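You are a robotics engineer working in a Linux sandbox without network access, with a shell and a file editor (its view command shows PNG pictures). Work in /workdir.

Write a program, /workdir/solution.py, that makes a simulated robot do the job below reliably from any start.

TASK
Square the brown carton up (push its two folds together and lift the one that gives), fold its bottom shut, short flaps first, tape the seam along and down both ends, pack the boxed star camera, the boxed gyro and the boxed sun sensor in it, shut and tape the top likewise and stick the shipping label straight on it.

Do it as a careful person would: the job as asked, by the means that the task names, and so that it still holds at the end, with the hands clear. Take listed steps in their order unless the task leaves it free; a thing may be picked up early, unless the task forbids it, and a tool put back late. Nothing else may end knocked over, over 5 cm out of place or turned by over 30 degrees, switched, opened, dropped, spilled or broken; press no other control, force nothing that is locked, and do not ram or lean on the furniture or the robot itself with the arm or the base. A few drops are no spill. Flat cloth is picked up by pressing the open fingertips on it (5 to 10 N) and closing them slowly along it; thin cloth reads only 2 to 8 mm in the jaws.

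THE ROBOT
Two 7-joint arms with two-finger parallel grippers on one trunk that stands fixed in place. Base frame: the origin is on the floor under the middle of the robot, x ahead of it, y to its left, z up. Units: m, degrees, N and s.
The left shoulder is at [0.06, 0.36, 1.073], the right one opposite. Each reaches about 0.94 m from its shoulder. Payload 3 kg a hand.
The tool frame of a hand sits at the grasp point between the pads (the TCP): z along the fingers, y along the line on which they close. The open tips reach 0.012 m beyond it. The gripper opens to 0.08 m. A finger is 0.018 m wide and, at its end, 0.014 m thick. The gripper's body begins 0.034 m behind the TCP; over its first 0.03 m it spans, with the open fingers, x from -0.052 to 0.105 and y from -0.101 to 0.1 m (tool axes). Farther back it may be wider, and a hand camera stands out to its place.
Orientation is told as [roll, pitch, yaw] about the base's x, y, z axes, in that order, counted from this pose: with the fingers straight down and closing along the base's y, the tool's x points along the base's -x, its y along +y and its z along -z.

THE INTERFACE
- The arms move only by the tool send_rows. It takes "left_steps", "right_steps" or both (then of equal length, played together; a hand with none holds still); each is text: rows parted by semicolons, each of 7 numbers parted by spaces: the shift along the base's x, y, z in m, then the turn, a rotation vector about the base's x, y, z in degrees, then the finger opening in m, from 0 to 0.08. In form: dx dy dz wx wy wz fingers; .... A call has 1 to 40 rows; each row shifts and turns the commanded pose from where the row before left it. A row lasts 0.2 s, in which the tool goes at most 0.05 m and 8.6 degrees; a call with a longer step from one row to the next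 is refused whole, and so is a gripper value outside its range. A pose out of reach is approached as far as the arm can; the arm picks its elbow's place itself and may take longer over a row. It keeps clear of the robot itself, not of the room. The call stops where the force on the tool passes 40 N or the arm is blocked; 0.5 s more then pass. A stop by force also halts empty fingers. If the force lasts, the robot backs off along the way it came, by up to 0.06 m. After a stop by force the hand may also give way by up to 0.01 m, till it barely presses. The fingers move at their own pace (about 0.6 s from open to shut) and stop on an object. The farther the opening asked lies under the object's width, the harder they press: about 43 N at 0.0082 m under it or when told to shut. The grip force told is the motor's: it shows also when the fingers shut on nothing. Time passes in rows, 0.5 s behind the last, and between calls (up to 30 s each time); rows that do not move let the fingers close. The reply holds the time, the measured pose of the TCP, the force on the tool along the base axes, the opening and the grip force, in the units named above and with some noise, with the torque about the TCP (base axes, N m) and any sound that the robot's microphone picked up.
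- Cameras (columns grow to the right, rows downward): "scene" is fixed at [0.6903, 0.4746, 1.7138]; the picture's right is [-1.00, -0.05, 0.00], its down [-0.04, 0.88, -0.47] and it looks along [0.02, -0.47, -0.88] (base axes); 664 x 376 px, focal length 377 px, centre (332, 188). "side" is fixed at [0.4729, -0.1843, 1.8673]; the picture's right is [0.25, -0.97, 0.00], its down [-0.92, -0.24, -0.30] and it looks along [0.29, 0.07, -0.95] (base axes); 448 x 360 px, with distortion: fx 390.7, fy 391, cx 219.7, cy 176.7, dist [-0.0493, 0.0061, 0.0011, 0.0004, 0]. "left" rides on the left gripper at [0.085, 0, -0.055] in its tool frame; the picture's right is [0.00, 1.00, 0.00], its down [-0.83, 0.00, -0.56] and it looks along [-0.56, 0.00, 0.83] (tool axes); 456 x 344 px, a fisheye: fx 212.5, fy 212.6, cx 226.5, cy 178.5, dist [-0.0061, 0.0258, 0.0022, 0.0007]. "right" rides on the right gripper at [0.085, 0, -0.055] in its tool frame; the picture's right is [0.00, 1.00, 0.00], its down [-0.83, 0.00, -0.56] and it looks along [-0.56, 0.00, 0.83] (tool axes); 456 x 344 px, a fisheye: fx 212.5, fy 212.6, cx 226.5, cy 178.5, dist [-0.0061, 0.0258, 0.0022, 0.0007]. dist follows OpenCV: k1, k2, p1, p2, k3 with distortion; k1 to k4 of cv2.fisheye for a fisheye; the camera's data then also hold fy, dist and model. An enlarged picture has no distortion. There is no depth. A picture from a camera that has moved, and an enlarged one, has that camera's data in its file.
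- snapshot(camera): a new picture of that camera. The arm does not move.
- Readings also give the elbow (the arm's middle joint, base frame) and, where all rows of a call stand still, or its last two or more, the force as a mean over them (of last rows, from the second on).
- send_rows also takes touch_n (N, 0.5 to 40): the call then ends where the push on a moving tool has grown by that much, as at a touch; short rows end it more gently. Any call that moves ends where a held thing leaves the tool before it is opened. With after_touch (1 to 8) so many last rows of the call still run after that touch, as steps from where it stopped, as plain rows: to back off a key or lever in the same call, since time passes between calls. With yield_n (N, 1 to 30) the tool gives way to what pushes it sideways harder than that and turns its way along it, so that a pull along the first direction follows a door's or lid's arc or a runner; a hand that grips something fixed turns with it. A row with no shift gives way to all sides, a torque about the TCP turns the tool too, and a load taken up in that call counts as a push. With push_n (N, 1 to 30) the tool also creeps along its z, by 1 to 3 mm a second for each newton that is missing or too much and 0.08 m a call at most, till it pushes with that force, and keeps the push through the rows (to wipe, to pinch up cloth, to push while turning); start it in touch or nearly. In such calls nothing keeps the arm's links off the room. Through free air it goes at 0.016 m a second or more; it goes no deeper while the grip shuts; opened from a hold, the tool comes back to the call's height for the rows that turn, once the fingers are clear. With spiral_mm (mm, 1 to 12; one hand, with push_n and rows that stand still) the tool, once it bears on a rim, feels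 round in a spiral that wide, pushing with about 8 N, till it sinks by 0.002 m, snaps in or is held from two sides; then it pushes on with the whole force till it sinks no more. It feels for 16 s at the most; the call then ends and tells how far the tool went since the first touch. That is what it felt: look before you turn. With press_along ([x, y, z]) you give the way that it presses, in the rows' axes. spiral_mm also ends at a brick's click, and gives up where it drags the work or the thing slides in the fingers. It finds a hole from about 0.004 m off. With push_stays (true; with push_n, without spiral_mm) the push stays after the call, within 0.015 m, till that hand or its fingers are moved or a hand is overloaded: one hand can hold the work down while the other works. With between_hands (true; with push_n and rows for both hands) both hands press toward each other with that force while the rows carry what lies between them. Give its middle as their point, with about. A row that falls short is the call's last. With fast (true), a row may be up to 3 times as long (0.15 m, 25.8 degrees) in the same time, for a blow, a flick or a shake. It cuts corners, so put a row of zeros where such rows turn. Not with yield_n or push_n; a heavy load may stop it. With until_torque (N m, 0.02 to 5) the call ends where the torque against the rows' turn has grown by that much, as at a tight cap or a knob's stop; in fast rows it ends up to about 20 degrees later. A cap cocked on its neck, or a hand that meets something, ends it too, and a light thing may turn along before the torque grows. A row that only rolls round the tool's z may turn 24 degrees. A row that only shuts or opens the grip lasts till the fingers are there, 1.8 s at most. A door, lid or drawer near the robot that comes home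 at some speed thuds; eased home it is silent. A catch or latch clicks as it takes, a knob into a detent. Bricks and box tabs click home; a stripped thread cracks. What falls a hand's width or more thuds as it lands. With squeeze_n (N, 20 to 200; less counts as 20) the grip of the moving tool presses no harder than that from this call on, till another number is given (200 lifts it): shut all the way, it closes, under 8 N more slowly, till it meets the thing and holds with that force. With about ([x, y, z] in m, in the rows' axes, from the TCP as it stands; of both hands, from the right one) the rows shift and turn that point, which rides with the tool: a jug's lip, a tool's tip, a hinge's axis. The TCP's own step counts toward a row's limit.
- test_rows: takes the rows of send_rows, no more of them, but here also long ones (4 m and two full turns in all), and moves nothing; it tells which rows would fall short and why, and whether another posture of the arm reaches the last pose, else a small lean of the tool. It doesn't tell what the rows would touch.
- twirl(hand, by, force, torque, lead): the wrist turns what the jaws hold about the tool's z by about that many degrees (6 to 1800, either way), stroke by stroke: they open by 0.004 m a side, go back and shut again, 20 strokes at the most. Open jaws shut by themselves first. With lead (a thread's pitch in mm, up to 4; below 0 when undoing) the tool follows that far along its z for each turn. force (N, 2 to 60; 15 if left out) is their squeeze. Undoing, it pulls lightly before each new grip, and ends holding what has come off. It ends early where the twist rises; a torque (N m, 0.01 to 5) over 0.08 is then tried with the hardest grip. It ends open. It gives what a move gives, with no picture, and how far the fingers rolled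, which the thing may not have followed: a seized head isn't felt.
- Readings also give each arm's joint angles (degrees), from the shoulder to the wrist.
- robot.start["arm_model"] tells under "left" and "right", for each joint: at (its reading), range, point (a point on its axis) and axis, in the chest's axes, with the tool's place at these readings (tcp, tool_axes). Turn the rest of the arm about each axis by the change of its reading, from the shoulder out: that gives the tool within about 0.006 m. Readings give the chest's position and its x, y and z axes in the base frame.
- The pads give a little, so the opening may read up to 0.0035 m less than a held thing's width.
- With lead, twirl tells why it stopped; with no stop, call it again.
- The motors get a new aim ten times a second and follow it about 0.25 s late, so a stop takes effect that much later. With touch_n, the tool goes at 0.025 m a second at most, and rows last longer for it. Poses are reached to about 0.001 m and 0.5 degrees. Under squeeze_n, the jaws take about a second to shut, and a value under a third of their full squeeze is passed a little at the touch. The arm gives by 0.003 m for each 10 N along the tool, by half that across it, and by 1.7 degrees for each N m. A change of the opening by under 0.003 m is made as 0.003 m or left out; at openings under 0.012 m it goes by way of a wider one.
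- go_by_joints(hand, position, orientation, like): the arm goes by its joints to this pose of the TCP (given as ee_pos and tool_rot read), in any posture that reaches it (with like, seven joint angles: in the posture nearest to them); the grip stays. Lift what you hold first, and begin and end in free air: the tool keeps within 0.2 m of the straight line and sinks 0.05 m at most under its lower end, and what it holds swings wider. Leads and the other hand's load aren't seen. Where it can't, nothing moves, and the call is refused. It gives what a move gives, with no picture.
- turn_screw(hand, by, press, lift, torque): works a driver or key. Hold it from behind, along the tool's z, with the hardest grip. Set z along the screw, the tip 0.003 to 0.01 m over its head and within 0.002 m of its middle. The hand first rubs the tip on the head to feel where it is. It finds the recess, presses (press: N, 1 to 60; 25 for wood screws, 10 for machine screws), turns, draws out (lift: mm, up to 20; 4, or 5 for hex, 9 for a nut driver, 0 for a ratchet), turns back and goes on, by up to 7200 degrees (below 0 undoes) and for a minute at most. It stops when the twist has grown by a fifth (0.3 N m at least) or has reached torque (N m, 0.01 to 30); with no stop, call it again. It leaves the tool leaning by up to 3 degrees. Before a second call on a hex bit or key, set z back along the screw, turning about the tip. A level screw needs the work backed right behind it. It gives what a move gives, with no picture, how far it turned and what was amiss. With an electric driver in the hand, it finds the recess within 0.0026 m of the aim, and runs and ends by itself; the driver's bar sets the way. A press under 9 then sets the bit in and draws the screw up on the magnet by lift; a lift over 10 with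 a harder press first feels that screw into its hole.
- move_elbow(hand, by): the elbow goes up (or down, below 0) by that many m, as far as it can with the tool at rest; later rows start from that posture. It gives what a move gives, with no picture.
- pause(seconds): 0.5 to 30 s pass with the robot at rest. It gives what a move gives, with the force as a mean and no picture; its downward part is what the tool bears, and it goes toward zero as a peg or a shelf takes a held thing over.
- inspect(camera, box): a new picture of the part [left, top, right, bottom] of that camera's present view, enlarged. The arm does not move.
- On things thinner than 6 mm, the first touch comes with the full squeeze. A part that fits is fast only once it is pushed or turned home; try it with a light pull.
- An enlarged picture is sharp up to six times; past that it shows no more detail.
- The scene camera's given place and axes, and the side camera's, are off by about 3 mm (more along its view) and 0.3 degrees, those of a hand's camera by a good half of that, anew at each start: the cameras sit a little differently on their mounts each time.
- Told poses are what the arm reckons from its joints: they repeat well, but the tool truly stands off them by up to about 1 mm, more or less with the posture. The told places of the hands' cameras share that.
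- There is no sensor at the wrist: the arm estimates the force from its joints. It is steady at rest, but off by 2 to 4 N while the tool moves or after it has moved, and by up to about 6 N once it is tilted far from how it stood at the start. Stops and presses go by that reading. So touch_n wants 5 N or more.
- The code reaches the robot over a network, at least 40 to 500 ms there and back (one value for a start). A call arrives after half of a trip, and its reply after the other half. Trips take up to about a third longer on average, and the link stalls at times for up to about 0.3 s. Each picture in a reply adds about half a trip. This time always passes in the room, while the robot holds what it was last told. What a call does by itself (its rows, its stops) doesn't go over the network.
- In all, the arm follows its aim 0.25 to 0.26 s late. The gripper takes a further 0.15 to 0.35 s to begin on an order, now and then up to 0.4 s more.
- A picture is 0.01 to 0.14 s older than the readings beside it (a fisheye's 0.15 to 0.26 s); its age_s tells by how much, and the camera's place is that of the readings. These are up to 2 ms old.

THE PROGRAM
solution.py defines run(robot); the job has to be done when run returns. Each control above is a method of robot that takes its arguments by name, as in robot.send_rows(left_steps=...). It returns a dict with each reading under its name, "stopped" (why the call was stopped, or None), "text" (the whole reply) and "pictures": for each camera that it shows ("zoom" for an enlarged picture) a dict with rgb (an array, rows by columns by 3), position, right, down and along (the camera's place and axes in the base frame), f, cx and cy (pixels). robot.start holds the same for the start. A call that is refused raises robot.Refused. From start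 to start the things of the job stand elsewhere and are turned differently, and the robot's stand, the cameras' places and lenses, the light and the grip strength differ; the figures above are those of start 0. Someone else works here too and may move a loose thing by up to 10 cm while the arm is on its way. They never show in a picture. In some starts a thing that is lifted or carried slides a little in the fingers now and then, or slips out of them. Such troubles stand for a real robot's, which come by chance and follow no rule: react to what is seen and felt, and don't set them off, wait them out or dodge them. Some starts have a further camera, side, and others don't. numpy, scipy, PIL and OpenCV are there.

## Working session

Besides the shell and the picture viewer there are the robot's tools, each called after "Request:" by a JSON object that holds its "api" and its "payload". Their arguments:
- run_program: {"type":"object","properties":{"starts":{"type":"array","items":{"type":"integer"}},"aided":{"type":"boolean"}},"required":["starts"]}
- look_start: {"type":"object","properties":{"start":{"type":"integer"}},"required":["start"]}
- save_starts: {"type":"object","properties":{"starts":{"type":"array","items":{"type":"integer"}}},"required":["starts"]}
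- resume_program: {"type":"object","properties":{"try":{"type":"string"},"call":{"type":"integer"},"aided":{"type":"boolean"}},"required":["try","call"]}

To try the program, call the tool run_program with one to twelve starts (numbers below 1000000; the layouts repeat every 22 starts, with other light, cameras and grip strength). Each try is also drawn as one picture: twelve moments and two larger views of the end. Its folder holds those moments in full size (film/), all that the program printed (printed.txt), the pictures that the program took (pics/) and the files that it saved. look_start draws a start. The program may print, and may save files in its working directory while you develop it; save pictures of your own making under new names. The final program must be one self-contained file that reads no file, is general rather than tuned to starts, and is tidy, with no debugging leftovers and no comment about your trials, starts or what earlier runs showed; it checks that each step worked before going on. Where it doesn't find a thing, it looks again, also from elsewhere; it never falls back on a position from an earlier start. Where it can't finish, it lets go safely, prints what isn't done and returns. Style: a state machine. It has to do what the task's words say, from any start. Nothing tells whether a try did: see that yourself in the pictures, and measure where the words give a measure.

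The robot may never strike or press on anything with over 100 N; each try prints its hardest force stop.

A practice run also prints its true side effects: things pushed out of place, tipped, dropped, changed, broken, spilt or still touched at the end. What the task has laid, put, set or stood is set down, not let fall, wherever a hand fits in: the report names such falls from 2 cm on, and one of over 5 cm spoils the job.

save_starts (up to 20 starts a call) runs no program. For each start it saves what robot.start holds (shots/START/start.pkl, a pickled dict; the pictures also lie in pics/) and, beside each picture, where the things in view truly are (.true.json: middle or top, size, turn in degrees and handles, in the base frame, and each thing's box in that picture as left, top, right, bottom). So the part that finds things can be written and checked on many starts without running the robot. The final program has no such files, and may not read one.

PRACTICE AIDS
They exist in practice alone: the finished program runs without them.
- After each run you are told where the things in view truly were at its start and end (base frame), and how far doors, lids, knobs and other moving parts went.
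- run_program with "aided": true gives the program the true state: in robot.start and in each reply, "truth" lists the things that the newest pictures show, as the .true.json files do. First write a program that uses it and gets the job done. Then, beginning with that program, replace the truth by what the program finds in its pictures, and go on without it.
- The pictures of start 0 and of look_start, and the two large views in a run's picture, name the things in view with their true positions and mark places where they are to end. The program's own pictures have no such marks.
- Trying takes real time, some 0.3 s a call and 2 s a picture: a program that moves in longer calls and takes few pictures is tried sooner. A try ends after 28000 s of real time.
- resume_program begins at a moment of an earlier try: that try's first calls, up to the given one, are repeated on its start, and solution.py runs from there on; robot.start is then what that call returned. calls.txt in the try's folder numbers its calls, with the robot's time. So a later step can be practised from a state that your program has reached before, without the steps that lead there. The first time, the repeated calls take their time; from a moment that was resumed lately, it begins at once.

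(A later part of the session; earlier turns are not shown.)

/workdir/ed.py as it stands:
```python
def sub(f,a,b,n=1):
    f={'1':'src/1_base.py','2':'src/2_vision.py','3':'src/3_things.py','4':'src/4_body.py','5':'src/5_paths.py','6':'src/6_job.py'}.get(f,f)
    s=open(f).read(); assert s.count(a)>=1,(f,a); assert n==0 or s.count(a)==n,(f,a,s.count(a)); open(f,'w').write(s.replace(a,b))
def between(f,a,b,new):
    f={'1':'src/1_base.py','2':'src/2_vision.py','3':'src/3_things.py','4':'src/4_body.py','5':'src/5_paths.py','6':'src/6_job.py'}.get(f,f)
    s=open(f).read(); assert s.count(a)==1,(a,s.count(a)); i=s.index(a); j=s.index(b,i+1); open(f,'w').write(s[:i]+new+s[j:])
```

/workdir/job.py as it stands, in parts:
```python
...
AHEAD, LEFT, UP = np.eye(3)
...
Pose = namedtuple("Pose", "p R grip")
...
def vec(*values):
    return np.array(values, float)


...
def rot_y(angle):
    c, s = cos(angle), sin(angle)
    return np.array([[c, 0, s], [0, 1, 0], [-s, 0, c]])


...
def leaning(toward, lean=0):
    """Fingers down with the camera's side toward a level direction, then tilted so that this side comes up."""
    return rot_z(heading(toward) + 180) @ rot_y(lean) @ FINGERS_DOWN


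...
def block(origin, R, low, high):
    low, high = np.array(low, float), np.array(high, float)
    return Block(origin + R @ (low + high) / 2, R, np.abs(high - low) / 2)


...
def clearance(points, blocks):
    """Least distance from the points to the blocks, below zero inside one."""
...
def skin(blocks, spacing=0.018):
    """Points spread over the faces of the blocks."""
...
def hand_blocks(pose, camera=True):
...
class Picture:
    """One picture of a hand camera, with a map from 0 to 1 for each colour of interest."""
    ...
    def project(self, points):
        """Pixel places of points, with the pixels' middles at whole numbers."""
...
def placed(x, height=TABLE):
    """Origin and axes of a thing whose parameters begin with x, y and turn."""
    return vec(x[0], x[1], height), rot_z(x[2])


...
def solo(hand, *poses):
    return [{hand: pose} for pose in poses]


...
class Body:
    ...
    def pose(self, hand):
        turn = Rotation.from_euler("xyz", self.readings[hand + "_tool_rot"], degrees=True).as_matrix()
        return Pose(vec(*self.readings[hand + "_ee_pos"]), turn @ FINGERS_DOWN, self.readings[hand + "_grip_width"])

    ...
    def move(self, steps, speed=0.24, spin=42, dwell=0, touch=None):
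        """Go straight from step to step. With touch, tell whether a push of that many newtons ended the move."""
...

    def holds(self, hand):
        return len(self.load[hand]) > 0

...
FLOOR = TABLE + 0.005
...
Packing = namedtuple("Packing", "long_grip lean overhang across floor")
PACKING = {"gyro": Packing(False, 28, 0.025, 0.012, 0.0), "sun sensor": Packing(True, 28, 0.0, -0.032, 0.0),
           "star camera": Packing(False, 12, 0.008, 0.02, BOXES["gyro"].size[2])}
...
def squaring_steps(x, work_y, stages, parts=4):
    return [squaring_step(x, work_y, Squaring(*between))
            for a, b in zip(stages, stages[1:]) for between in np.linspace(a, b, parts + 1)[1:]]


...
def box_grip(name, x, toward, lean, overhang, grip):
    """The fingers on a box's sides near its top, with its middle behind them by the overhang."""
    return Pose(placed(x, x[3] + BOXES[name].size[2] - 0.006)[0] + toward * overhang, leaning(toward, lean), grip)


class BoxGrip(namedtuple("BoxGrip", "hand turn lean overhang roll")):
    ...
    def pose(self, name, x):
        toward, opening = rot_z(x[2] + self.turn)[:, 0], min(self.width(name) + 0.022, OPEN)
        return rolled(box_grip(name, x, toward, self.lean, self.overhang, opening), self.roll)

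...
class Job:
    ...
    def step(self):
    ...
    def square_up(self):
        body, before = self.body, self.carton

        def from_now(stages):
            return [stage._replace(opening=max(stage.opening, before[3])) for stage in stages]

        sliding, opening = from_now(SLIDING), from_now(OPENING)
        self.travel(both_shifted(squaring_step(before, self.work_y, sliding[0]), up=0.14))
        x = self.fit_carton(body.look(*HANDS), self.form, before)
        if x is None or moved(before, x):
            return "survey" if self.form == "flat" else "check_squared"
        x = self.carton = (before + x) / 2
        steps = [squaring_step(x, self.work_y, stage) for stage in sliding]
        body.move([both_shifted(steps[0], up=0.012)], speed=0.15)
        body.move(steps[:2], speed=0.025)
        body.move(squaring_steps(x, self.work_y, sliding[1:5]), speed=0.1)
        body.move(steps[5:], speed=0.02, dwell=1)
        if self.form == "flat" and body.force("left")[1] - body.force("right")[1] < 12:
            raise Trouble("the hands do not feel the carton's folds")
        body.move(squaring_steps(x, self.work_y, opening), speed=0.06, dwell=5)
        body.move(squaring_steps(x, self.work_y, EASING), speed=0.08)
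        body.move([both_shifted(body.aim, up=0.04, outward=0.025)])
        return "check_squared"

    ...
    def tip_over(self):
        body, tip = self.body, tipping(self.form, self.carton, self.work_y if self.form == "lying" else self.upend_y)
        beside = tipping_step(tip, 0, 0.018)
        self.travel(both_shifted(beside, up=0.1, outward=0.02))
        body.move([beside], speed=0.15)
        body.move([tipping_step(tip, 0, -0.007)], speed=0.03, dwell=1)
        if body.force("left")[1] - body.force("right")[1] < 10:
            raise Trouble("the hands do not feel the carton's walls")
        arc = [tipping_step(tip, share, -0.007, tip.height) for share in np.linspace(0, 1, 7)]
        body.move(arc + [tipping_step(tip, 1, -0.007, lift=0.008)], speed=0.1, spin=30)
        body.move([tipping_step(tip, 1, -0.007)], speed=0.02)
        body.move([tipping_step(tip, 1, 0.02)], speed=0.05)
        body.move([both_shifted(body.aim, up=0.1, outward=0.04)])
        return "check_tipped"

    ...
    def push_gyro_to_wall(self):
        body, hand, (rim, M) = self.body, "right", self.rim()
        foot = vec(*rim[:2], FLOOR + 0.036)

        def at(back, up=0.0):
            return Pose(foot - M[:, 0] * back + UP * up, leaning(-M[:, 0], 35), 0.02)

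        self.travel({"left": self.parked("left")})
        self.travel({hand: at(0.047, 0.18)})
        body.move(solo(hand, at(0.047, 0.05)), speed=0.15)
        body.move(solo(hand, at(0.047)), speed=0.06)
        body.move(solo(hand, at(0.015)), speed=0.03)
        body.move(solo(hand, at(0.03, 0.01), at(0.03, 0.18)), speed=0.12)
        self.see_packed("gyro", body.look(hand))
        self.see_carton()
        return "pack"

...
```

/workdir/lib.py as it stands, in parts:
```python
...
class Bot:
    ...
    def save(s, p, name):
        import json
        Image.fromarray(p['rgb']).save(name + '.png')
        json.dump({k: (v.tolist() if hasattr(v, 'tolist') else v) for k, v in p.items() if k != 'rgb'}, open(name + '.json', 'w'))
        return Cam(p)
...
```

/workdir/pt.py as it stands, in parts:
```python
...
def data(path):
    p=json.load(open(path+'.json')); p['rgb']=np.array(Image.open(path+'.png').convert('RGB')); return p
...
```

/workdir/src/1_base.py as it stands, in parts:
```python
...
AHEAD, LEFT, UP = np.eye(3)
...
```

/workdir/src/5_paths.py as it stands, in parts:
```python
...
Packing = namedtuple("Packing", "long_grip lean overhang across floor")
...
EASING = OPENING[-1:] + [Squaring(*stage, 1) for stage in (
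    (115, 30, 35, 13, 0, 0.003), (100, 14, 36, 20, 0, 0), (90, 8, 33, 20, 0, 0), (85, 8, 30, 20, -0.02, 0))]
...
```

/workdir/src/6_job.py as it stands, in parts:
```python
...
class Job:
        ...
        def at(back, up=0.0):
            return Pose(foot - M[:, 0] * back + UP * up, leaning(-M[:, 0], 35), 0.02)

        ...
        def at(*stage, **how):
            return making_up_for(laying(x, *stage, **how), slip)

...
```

```bash
cd /workdir && cat > t50.py <<'E'
from job import *
np.set_printoptions(precision=4,suppress=True)
x=vec(0.625,0,0,0,0,0,-35,-35)
o,M=placed(x)
def walls(lean=-35):
    bs=[block(o,M,(s*0.075,-0.11,0),(s*0.0785,0.11,0.0995)) for s in (1,-1)]
    for s in (1,-1):
        bs.append(block(o+M@vec(s*0.076,0,0.103),M@rot_y(s*-lean),(-0.002,-0.11,0),(0.002,0.11,0.075)))
    return bs
def hp(p): return skin(hand_blocks(p),0.004)
for back,lean in ((0.047,35),(0.03,28),(0.015,35),(0.015,25),(0.007,20),(0.007,15),(0.007,10)):
    p=Pose(vec(0.625-back,0,FLOOR+0.036),leaning(-AHEAD,lean),0.02)
    print(back,lean,[round(clearance(hp(p),[b]),4) for b in walls()])
for across in (-0.032,-0.036,-0.04):
  for lean in (28,32,36):
    p=box_grip('sun sensor',vec(0.625+across,0,90,FLOOR),-AHEAD,lean,0,0.08)
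    print(across,lean,[round(clearance(hp(p),[b]),4) for b in walls()])
E
python3 t50.py
```

```text
0.047 35 [np.float64(0.0204), np.float64(0.0129), np.float64(0.0172), np.float64(-0.0019)]
0.03 28 [np.float64(0.0206), np.float64(0.0201), np.float64(0.017), np.float64(-0.0014)]
0.015 35 [np.float64(0.0004), np.float64(0.0355), np.float64(-0.0014), np.float64(0.0208)]
0.015 25 [np.float64(0.0082), np.float64(0.0213), np.float64(0.0108), np.float64(-0.0002)]
0.007 20 [np.float64(0.0051), np.float64(0.0173), np.float64(0.0059), np.float64(-0.0018)]
0.007 15 [np.float64(0.0121), np.float64(0.0103), np.float64(0.0102), np.float64(-0.0017)]
0.007 10 [np.float64(0.0186), np.float64(0.0035), np.float64(0.0172), np.float64(-0.0017)]
-0.032 28 [np.float64(0.0163), np.float64(0.01), np.float64(0.0136), np.float64(-0.002)]
-0.032 32 [np.float64(0.0085), np.float64(0.0139), np.float64(0.0055), np.float64(-0.0019)]
-0.032 36 [np.float64(0.0004), np.float64(0.0189), np.float64(-0.001), np.float64(0.0033)]
-0.036 28 [np.float64(0.0199), np.float64(0.01), np.float64(0.0172), np.float64(-0.002)]
-0.036 32 [np.float64(0.0119), np.float64(0.0129), np.float64(0.0089), np.float64(-0.002)]
-0.036 36 [np.float64(0.0038), np.float64(0.0168), np.float64(-0.001), np.float64(-0.0)]
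-0.04 28 [np.float64(0.0234), np.float64(0.011), np.float64(0.0206), np.float64(-0.002)]
-0.04 32 [np.float64(0.0153), np.float64(0.0128), np.float64(0.0122), np.float64(-0.0019)]
-0.04 36 [np.float64(0.0068), np.float64(0.0155), np.float64(0.0023), np.float64(-0.002)]
```

```bash
cd /workdir && python3 - <<'E'
from ed import *
sub('4','''    def holds(self, hand):''','''    def persist(self, steps, **how):
        """A move that must not be left half way: after one knock, it goes on slowly from where the hands are."""
        try:
            self.move(steps, **how)
        except Knock:
            distances = [sum(np.linalg.norm(pose.p - self.aim[hand].p) for hand, pose in step.items()) for step in steps]
            self.move(steps[np.argmin(distances):], speed=0.03)

    def holds(self, hand):''')
sub('6','body.move(squaring_steps(x, self.work_y, EASING), speed=0.08)','body.persist(squaring_steps(x, self.work_y, EASING), speed=0.08)')
sub('6','body.move(arc + [tipping_step','body.persist(arc + [tipping_step')
sub('6','''        def at(back, up=0.0):
            return Pose(foot - M[:, 0] * back + UP * up, leaning(-M[:, 0], 35), 0.02)
''','''        def at(back, up=0.0):
            return Pose(foot - M[:, 0] * back + UP * up, leaning(-M[:, 0], min(17 + 400 * back, 35)), 0.02)
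''')
sub('6','''        body.move(solo(hand, at(0.047)), speed=0.06)
        body.move(solo(hand, at(0.015)), speed=0.03)
''','''        if not body.move(solo(hand, at(0.047)), touch=10):
            body.move(solo(hand, at(0.008)), speed=0.03)
''')
sub('5','Packing(True, 28, 0.0, -0.032, 0.0)','Packing(True, 28, 0.0, -0.037, 0.0)')
E
grep -c "held thing left" runs/*/log.txt | grep -v ":0"; grep -l "held thing left\|slid in the" runs/*/calls.txt runs/*/printed.txt 2>/dev/null | tr '\n' ' '; ls runs | sed 's/.*_start//' | sort -n | uniq -c | tr '\n' ' '
```

```text
runs/048_start2/log.txt:6
runs/051_start17/log.txt:4
runs/051_start2/log.txt:4
runs/048_start0/printed.txt runs/048_start2/printed.txt runs/051_start17/printed.txt runs/051_start2/printed.txt      43 0       6 1       3 2       1 3       6 4       1 5       1 6       1 7       1 8       1 9       1 10       1 14       4 17 
```

```bash
cd /workdir && for r in 048_start2 051_start2 051_start17; do echo $r; grep "take:13[0-9][0-9] \|TEXT.*held thing\|^STATE\|    slip\|TEXT.*thud" runs/$r/log.txt | awk '/^STATE/{st=$2; next} /take:/{t=$2; n++; if(n%4==0) print st, "lift", t; next} {print "     ", substr($0,1,110)}' ; done; grep -B1 "TEXT.*held thing" runs/048_start2/log.txt runs/051_start2/log.txt runs/051_start17/log.txt | grep -v TEXT | sed 's/ q\[[^]]*\]//g' | cut -c1-170
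```

```text
048_start2
          slip star camera [0. 0. 0.] truth: star camera [0.659, -0.445, 0.801] y45.0 t0
          slip tape gun [0. 0. 0.] truth: red tape gun [0.8, -0.32, 0.809] y0.0 t0
          slip tape gun [ 0.0056 -0.0055 -5.125 ] truth: red tape gun [0.795, -0.236, 1.119] y160.0 t90
          slip tape gun [0. 0. 0.] truth: red tape gun [0.801, -0.316, 0.809] y0.0 t0
          slip tape gun [0.0041 0.0006 0.75  ] truth: red tape gun [0.795, -0.234, 1.117] y161.0 t90
          slip tape gun [0. 0. 0.] truth: red tape gun [0.802, -0.313, 0.808] y1.0 t1
          slip tape gun [ 0.0063 -0.0006 -1.    ] truth: red tape gun [0.795, -0.235, 1.118] y160.0 t90
          slip tape gun [0. 0. 0.] truth: red tape gun [0.803, -0.309, 0.808] y1.0 t1
       TEXT stopped in row 4 (right hand): the held thing left the tool; the commanded pose is now the measured one
          slip tape gun [0. 0. 0.] truth: red tape gun [0.794, -0.237, 1.12] y157.0 t91
          slip tape gun [0. 0. 0.] truth: red tape gun [0.801, -0.294, 0.807] y-7.0 t1
          slip gyro [0. 0. 0.] truth: gyro [0.668, 0.007, 0.961] y-90.0 t0
          slip sun sensor [ 0.0025 -0.0005  1.125 ] truth: sun sensor [0.67, 0.049, 0.964] y-2.0 t0
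          slip sun sensor [0. 0. 0.] truth: sun sensor [0.775, 0.289, 0.793] y8.0 t1
          slip sun sensor [ 0.0031 -0.0015  0.5   ] truth: sun sensor [0.67, 0.021, 0.965] y-2.0 t0
          slip sun sensor [-0.0023 -0.001  -0.625 ] truth: sun sensor [0.773, 0.289, 0.797] y8.0 t25
          slip sun sensor [ 0.003 -0.001  0.   ] truth: sun sensor [0.669, 0.02, 0.964] y-2.0 t0
          slip sun sensor [0. 0. 0.] truth: sun sensor [0.771, 0.288, 0.794] y9.0 t0
          slip sun sensor [ 0.0038 -0.0023  0.5   ] truth: sun sensor [0.669, 0.019, 0.965] y-1.0 t0
          slip sun sensor [0. 0. 0.] truth: sun sensor [0.77, 0.288, 0.794] y9.0 t0
          slip sun sensor [ 0.0024  0.     -3.125 ] truth: sun sensor [0.669, 0.019, 0.965] y-3.0 t0
       TEXT heard: thud / stopped in row 8 (left hand): the held thing left the tool; the commanded pose is now the 
       TEXT stopped in row 4 (left hand): the held thing left the tool; the commanded pose is now the measured one
          slip sun sensor None truth: sun sensor [0.747, 0.217, 0.756] y0.0 t0
          slip sun sensor [0.004  0.0039 3.125 ] truth: sun sensor [0.668, 0.022, 0.964] y178.0 t0
          slip star camera [0.0015 0.0003 1.875 ] truth: star camera [0.668, -0.029, 0.96] y-91.0 t0
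          slip tape gun [ 0.004  0.    -2.75 ] truth: red tape gun [0.793, -0.246, 1.045] y158.0 t90
          slip tape gun [0. 0. 0.] truth: red tape gun [0.8, -0.292, 0.809] y-5.0 t0
          slip tape gun [-0.0005 -0.004   0.    ] truth: red tape gun [0.796, -0.243, 1.046] y160.0 t90
          slip tape gun [0. 0. 0.] truth: red tape gun [0.8, -0.287, 0.808] y-4.0 t1
          slip tape gun [0.005 0.    1.625] truth: red tape gun [0.793, -0.242, 1.043] y160.0 t90
          slip tape gun [0. 0. 0.] truth: red tape gun [0.802, -0.284, 0.806] y-4.0 t1
          slip tape gun [0. 0. 0.] truth: red tape gun [0.796, -0.244, 1.046] y159.0 t91
          slip tape gun [-0.0036  0.003   1.    ] truth: red tape gun [0.762, -0.26, 0.807] y8.0 t1
       TEXT heard: thud, thud
051_start2
make_room lift 16s]
          slip star camera [0. 0. 0.] truth: star camera [0.659, -0.444, 0.801] y45.0 t0
make_room lift 35s]
          slip tape gun [0. 0. 0.] truth: red tape gun [0.799, -0.32, 0.809] y0.0 t0
tape lift 166s]
          slip tape gun [0. 0. 0.] truth: red tape gun [0.791, -0.255, 1.117] y159.0 t90
          slip tape gun [0. 0. 0.] truth: red tape gun [0.8, -0.315, 0.807] y0.0 t2
pack lift 347s]
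pack lift 353s]
          slip gyro [0. 0. 0.] truth: gyro [0.625, 0.001, 0.96] y-1.0 t0
pack lift 399s]
          slip sun sensor [ 0.002  -0.0008  0.    ] truth: sun sensor [0.589, 0.003, 0.965] y88.0 t0
          slip sun sensor [-0.0005 -0.0041 -1.5   ] truth: sun sensor [0.775, 0.288, 0.799] y9.0 t30
pack lift 447s]
          slip sun sensor [ 0.002  0.    -0.75 ] truth: sun sensor [0.593, 0.003, 0.965] y88.0 t0
pack lift 476s]
       TEXT stopped in row 1 (right hand): the held thing left the tool; the commanded pose is now the measured one
pack lift 508s]
pack lift 514s]
          slip star camera [ 0.0015 -0.0011  0.5   ] truth: star camera [0.643, 0.0, 0.96] y-2.0 t0
tape lift 606s]
          slip tape gun [0. 0. 0.] truth: red tape gun [0.802, -0.25, 1.047] y160.0 t90
       TEXT heard: thud / stopped in row 18 (right hand): the held thing left the tool; the commanded pose is now th
          slip label [ 0.003  -0.0035  1.    ] [Fit(x=array([ 0.003 , -0.0035,  1.    , 21.5   , 36.    ]), match=0.
051_start17
make_room lift 19s]
       TEXT stopped in row 4 (right hand): the held thing left the tool; the commanded pose is now the measured one
make_room lift 64s]
          slip gyro [0. 0. 0.] truth: gyro [0.579, -0.445, 0.8] y90.0 t0
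make_room lift 95s]
          slip sun sensor [0. 0. 0.] truth: sun sensor [0.781, 0.341, 0.796] y-90.0 t0
tape lift 222s]
tape lift 228s]
          slip tape gun [0.0083 0.     5.75  ] truth: red tape gun [0.798, -0.235, 1.118] y149.0 t95
          slip tape gun [-0.0411 -0.006   7.25  ] truth: red tape gun [0.872, -0.462, 0.801] y-2.0 t12
tape lift 286s]
       TEXT heard: thud / stopped (right hand): the held thing left the tool; the commanded pose is now the measured
runs/048_start2/log.txt- [170 301s] travel:1174 send | L [0.6585 0.2393 1.094 ] F[0 1 0] g0.08 | R [ 0.771 -0.3148 0.8369] F[-1 -3 2] g0.0
--
runs/048_start2/log.txt- [415 729s] travel:1174 send | L [0.762 0.2703 0.928 ] F[ 3 0 -2] g0.0
--
runs/048_start2/log.txt- [438 762s] travel:1174 send | L [0.7473 0.2137 0.925 ] F[-1 0 0] g0.0144
--
runs/051_start2/log.txt- [250 481s] travel:1245 send | R [ 0.6543 -0.4483 0.8131] F[-1 -2 0] g0.0
--
runs/051_start2/log.txt- [345 679s] travel:1245 send | R [ 0.7286 -0.2788 0.8102] F[-2 -2 1] g0.0
--
runs/051_start17/log.txt- [12 22s] travel:1245 send | R [ 0.9131 -0.1451 0.9432] F[1 0 1] g0.0125
--
runs/051_start17/log.txt- [151 300s] tape:1653 go_b | R [ 0.7969 -0.2277 1.1545] F[-2 0 -3] g0.0
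```

```bash
cd /workdir && ls runs/051_start17/pics/*.png | tail -22 | xargs -n1 basename | tr '\n' ' '; cat pt.py | head -60; cat mont.py; tail -5 runs/051_start17/log.txt | cut -c1-300; grep "find tape gun" runs/051_start17/log.txt | tail -4 | cut -c1-400
```

```text
266_left.png 267_right.png 269_left.png 270_right.png 272_left.png 273_right.png 280_left.png 281_right.png 283_left.png 284_right.png 286_left.png 287_right.png 289_left.png 290_right.png 296_left.png 297_right.png 300_left.png 301_right.png 303_left.png 304_right.png 306_left.png 307_right.png """offline perception helpers"""
import json,pickle,time,sys
import job; from job import *
from PIL import Image
np.set_printoptions(precision=4,suppress=True,linewidth=200)
def data(path):
    p=json.load(open(path+'.json')); p['rgb']=np.array(Image.open(path+'.png').convert('RGB')); return p
def pose_of(L,h): return Pose(np.array(L[h+'_ee_pos']),Rotation.from_euler('xyz',L[h+'_tool_rot'],degrees=True).as_matrix()@FINGERS_DOWN,L[h+'_grip_width'])
def overlay(pic,parts,k=2,im=None,col=(255,0,255)):
    if im is None: im=cv2.resize(pic.rgb.clip(0,255).astype(np.uint8),None,fx=k,fy=k,interpolation=cv2.INTER_CUBIC)
    for c,P in parts:
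        from scipy.spatial import ConvexHull
        Q=np.vstack([P[i]*(1-t)+P[j]*t for i in range(len(P)) for j in range(i) for t in (0,.25,.5,.75,1)]) if len(P)<=8 else P
        uv=((pic.project(Q)+0.5)*k-0.5); h=cv2.convexHull(np.rint(uv*16).astype(np.int32))
        cv2.polylines(im,[h],True,col,1,cv2.LINE_AA,shift=4)
    return im
import sys
from PIL import Image, ImageDraw
def mont(files, out, cols=2, scale=1.0, label=True):
    ims=[Image.open(f).convert('RGB') for f in files]
    ims=[m.resize((int(m.width*scale),int(m.height*scale)),Image.LANCZOS) for m in ims]
    w=max(m.width for m in ims); h=max(m.height for m in ims)
    rows=(len(ims)+cols-1)//cols
    W=Image.new('RGB',(w*cols,h*rows))
    d=ImageDraw.Draw(W)
    for i,m in enumerate(ims):
        W.paste(m,((i%cols)*w,(i//cols)*h))
        if label: d.text(((i%cols)*w+3,(i//cols)*h+3),files[i].split('/')[-1],fill=(255,255,0))
    W.save(out)
if __name__=='__main__':
    mont(sys.argv[4:],sys.argv[1],int(sys.argv[2]),float(sys.argv[3]))
 [268 448s] free_hands:1868 send | R [ 0.7198 -0.1494 1.1195] F[0 0 1] g0.0799 q[ 0 28 24 75 -11 80 24]
 [269 450s] free_hands:1868 send | L [0.7196 0.1491 1.1651] F[0 0 0] g0.0799 q[ -2 29 28 68 -13 87 24] | R [ 0.7195 -0.1495 1.1641] F[ 1 -2 0] g0.0799 q[ 1 28 24 67 -11 86 24]
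 [270 450s] free_hands:1868 send | L [0.7196 0.1492 1.1651] F[0 0 1] g0.0799 q[ -2 29 28 68 -13 87 24] | R [ 0.7195 -0.1497 1.1643] F[ 1 -2 0] g0.0799 q[ 1 28 24 68 -11 86 24]
 [271 454s] travel:1245 send | L [0.5494 0.4197 1.1001] F[-2 -1 1] g0.0799 q[-23 -11 15 126 3 64 -9] | R [ 0.5504 -0.4207 1.0996] F[1 0 1] g0.0799 q[-19 -11 11 126 2 64 -9]
Not done: bottom, gyro, sun sensor, star camera, top, label
    find tape gun: None fits [(0.38, 0.29, [0.855, -0.259, -4.875])] truth: red tape gun [0.809, -0.288, 0.767] y-168.0 t176
    find tape gun: None fits [] truth: red tape gun [0.809, -0.288, 0.767] y-168.0 t176
    find tape gun: None fits [] truth: red tape gun [0.809, -0.288, 0.767] y-168.0 t176
    find tape gun: None fits [(0.38, 0.29, [0.851, -0.258, -4.312])] truth: red tape gun [0.809, -0.288, 0.767] y-168.0 t176
```

```bash
cd /workdir && P=runs/051_start17/pics; python3 - <<'E'
from PIL import Image
P='runs/051_start17/pics/'
from pt import *
ims=[]
for n,c in (('174_right',(0.80,-0.32,0.77)),('267_right',(0.81,-0.29,0.77)),('270_right',(0.81,-0.29,0.77)),('273_right',(0.81,-0.29,0.77)),('297_right',(0.81,-0.29,0.77)),('301_right',(0.81,-0.29,0.77))):
    try: d=data(P+n)
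    except Exception as e: print(n,e); continue
    p=Picture(d,[]); uv=p.project(vec(*c)); print(n,p.eye,uv)
    im=Image.fromarray(d['rgb']).crop((int(uv[0])-85,int(uv[1])-85,int(uv[0])+85,int(uv[1])+85)).resize((510,510),Image.LANCZOS); ims.append(im)
W=Image.new('RGB',(1530,1020))
for i,m in enumerate(ims): W.paste(m,((i%3)*510,(i//3)*510))
W.save('v/a.png')
E
```

```text
174_right [ 0.7319 -0.4696  0.9851] [351.9117 123.1038]
267_right [ 0.5847 -0.219   1.1562] [191.7507 164.2393]
270_right [ 0.535  -0.4499  1.206 ] [289.7601 170.8585]
273_right [ 0.6348 -0.1484  1.1754] [159.312  139.1501]
297_right [ 0.53   -0.3235  1.1817] [110.9852  91.8217]
301_right [ 0.5857 -0.2192  1.1548] [192.2611 163.4597]
```

View /workdir/v/a.png

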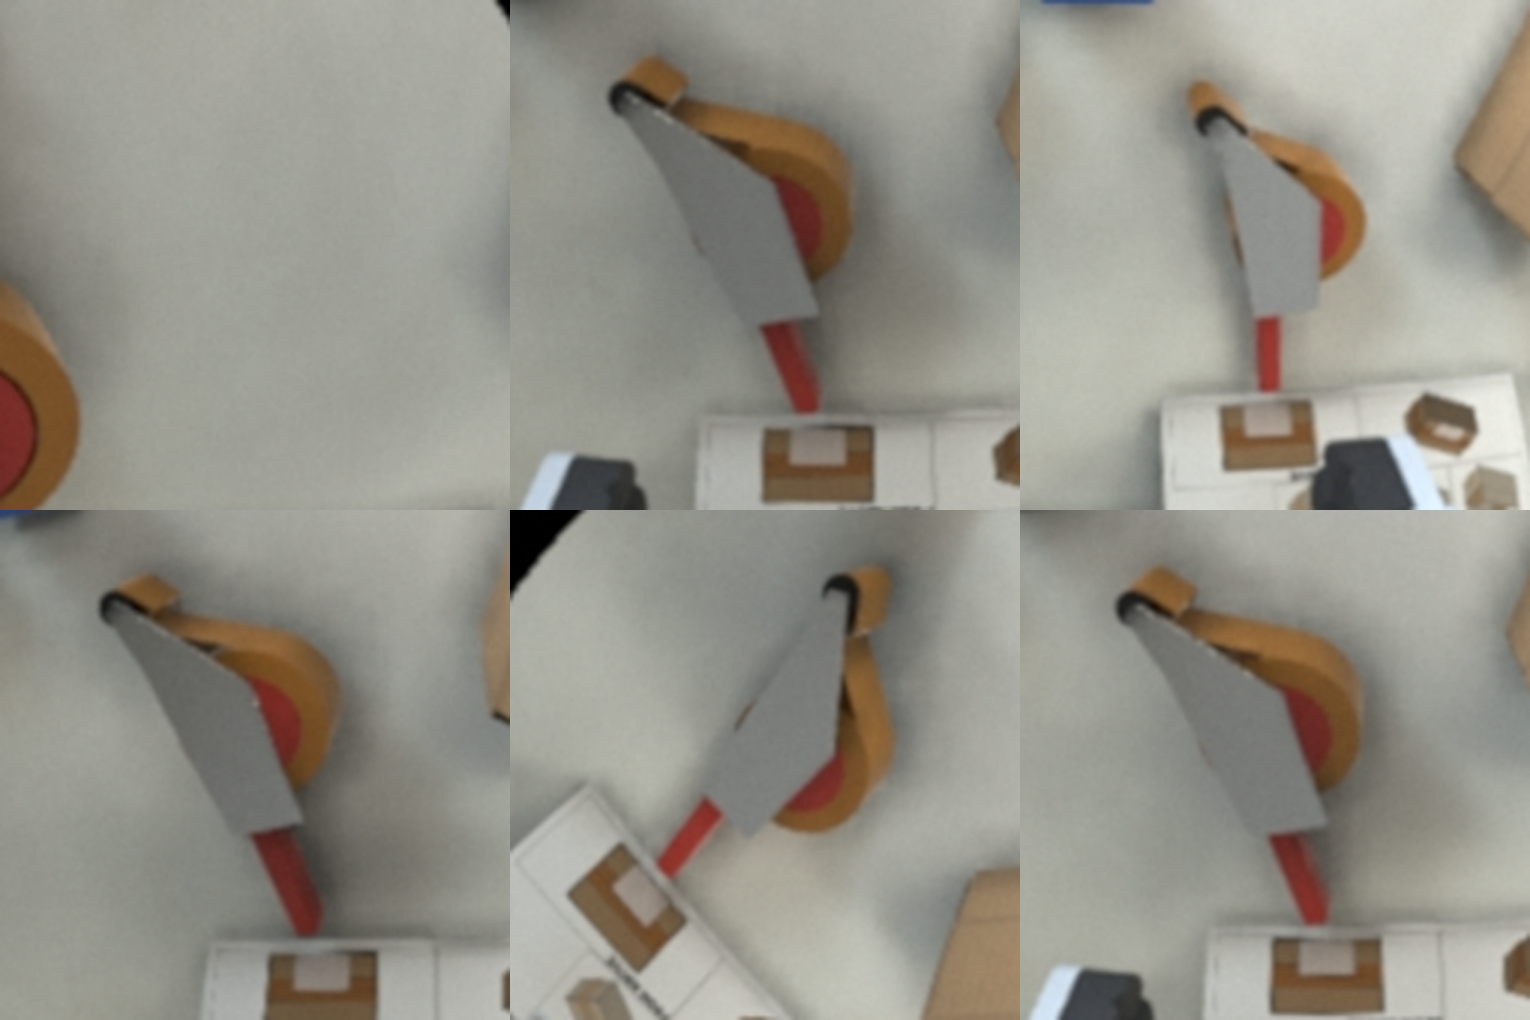

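```bash
cd /workdir && sed -n "/STATE tape/,/STATE check_tape/p" runs/051_start14/log.txt | grep -v "truth:\|TEXT" | head -48 | sed 's/ send//; s/  */ /g; s/| L [^|]*|/| L.. |/' | cut -c1-150
```

```text
STATE tape call 108 t=207 wall=331
 [109 210s] travel:1245 | R [ 0.7805 -0.3903 0.9284] F[ 0 -1 0] g0.0501 q[-2 39 -1 83 1 58 6]
 [110 210s] take_gun:1367 snap right
 [111 212s] take:1316 | R [ 0.7628 -0.3893 0.8143] F[-1 0 -2] g0.0501 q[-2 46 -1 89 1 45 6]
 [112 215s] take:1317 | R [ 0.7623 -0.3893 0.7696] F[0 1 1] g0.0501 q[-2 51 -1 87 1 42 6]
 [113 217s] take:1319 | R [ 0.7621 -0.3892 0.7696] F[1 0 0] g0.0218 q[-2 51 -1 87 1 42 6]
 [114 217s] take:1320 snap right
 [115 218s] take:1329 | R [ 0.7619 -0.3897 0.7942] F[-2 2 -7] g0.0218 q[-2 48 -1 88 1 44 6]
 [116 223s] travel:1245 | L.. | R [ 0.8002 -0.2443 1.1594] F[ 1 1 -9] g0.0218 q[-24 30 25 91 90 68 89]
 [117 225s] tape:1653 go_b | R [ 0.799 -0.2332 1.1584] F[ 1 0 -8] g0.0218 q[-37 34 44 91 78 59 94]
 [118 226s] tape:1653 go_b | R [ 0.8004 -0.2446 1.1596] F[ -1 2 -10] g0.0218 q[-50 44 63 92 67 50 92]
 [119 226s] slip:1333 snap right
 [120 228s] tape:1663 | L [0.5771 0.0063 0.9741] F[-2 1 -1] g0.0795 q[ -6 16 38 126 -52 17 54]
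 [121 233s] tape:1664 | L [0.5777 0.0061 0.9334] F[-2 -1 8] g0.0507 q[ 0 21 31 124 -63 15 63]
 [122 235s] tape:1665 | L.. | R [ 0.8928 -0.1199 1.0106] F[ 0 0 -7] g0.0218 q[-19 70 52 60 59 44 92]
 [123 237s] tape:1666 | L.. | R [ 0.8727 -0.1129 1.0108] F[ 1 0 -7] g0.0218 q[-23 67 54 68 62 41 87]
 [124 238s] tape:1670 | L.. | R [ 0.8731 -0.112 1.0094] F[ 6 -1 -7] g0.0218 q[-22 68 54 68 62 42 86]
 [125 240s] tape:1671 | L.. | R [ 0.8724 -0.112 1.0425] F[ 6 -2 -11] g0.0218 q[-23 64 55 69 62 41 89]
 [126 242s] tape:1672 | L.. | R [ 0.8645 -0.1071 1.0779] F[ 1 1 -9] g0.0218 q[-24 61 56 72 64 40 90]
 [127 245s] tape:1673 | L.. | R [ 0.8355 -0.0955 1.0784] F[ 0 0 -2] g0.0218 q[-28 58 60 81 68 37 79]
 [128 249s] tape:1674 | L.. | R [ 0.6974 -0.0408 1.1009] F[ 0 0 -1] g0.0218 q[-44 52 80 109 88 24 41]
 [129 253s] tape:1675 | L [0.6454 0.0467 0.9427] F[2 0 0] g0.0795 q[-39 70 77 99 -33 57 -73]
 [130 255s] tape:1677 | L.. | R [ 0.6974 -0.0406 1.1008] F[2 2 0] g0.0218 q[-44 52 80 109 88 24 41]
 [131 260s] tape:1678 | L.. | R [0.4104 0.0747 1.0146] F[ 0 1 -3] g0.0224 q[-41 20 84 146 150 53 -72]
 [132 264s] tape:1679 | L.. | R [0.3653 0.0918 0.9555] F[ 0 -1 -8] g0.0218 q[-20 25 66 149 154 62 -95]
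 [133 265s] tape:1680 | L.. | R [0.3765 0.0872 0.9555] F[-4 0 -8] g0.0218 q[-21 25 65 148 152 61 -94]
 [134 267s] tape:1681 | L.. | R [0.3767 0.0878 0.9143] F[-4 4 -6] g0.0218 q[ -15 34 57 146 148 64 -100]
 [135 270s] tape:1682 | L.. | R [0.4455 0.0598 1.0163] F[ 0 0 -9] g0.0221 q[-43 28 82 142 142 47 -49]
 [136 271s] tape:1684 | L.. | R [0.469 0.0506 1.0322] F[-1 0 -8] g0.0221 q[-47 33 85 139 139 42 -38]
 [137 273s] tape:1684 | L.. | R [0.4791 0.0466 1.0364] F[-2 2 -9] g0.0221 q[-47 35 85 138 137 40 -34]
 [138 274s] tape:1687 | L.. | R [0.4344 0.0635 1.0388] F[ 2 0 -8] g0.0221 q[-49 31 90 142 145 44 -41]
 [139 276s] tape:1688 | L.. | R [0.4345 0.0638 1.186 ] F[ 0 1 -9] g0.0221 q[-66 37 117 134 150 21 -39]
 [140 278s] tape:1689 | L [0.6827 0.139 0.9928] F[ 0 -2 -2] g0.0795 q[-46 69 81 93 -29 68 -79]
STATE put_gun_back call 140 t=278 wall=501
 [141 281s] travel:1245 | L [0.5496 0.4197 1.0957] F[ 0 -1 -1] g0.0795 q[-116 26 116 125 -25 69 13]
 [142 284s] travel:1245 | R [ 0.4345 -0.2493 1.1859] F[ 0 1 -9] g0.0221 q[-89 99 121 140 140 -30 -62]
 [143 287s] travel:1245 go_b | R [ 0.6655 -0.1604 1.07 ] F[-1 1 -9] g0.0221 q[-60 27 76 122 70 33 0]
 [144 289s] travel:1245 go_b | R [ 0.7058 -0.2351 1.0694] F[-2 2 -6] g0.0218 q[-30 19 36 104 36 56 7]
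 [145 291s] travel:1245 go_b | R [ 0.7201 -0.3899 1.0699] F[-1 1 -7] g0.0218 q[-1 20 -2 92 1 68 6]
 [146 293s] travel:1245 | R [ 0.7616 -0.3899 0.8085] F[ 0 0 -6] g0.0218 q[-1 46 -2 89 2 45 6]
 [147 293s] slip:1333 snap right
 [148 295s] set_down:1346 | R [ 0.7625 -0.39 0.7845] F[ 1 2 -5] g0.0218 q[-1 49 -2 88 2 43 6]
 [149 297s] set_down:1347 | R [ 0.7623 -0.3898 0.7696] F[ 0 1 -4] g0.0218 q[-1 51 -1 87 2 42 6]
 [150 299s] set_down:1350 | R [ 0.7623 -0.3898 0.7696] F[0 2 0] g0.0498 q[-1 51 -1 87 2 42 6]
 [151 300s] put_on_table:1362 | R [ 0.7624 -0.3898 0.8593] F[ 0 0 -4] g0.0498 q[-1 41 -2 90 2 49 6]
STATE check_tape call 151 t=300 wall=556
STATE tape call 288 t=563 wall=991
 [289 567s] travel:1245 | R [ 0.7823 -0.3897 0.9283] F[ 0 0 -1] g0.0501 q[-2 39 0 82 0 59 7]
```

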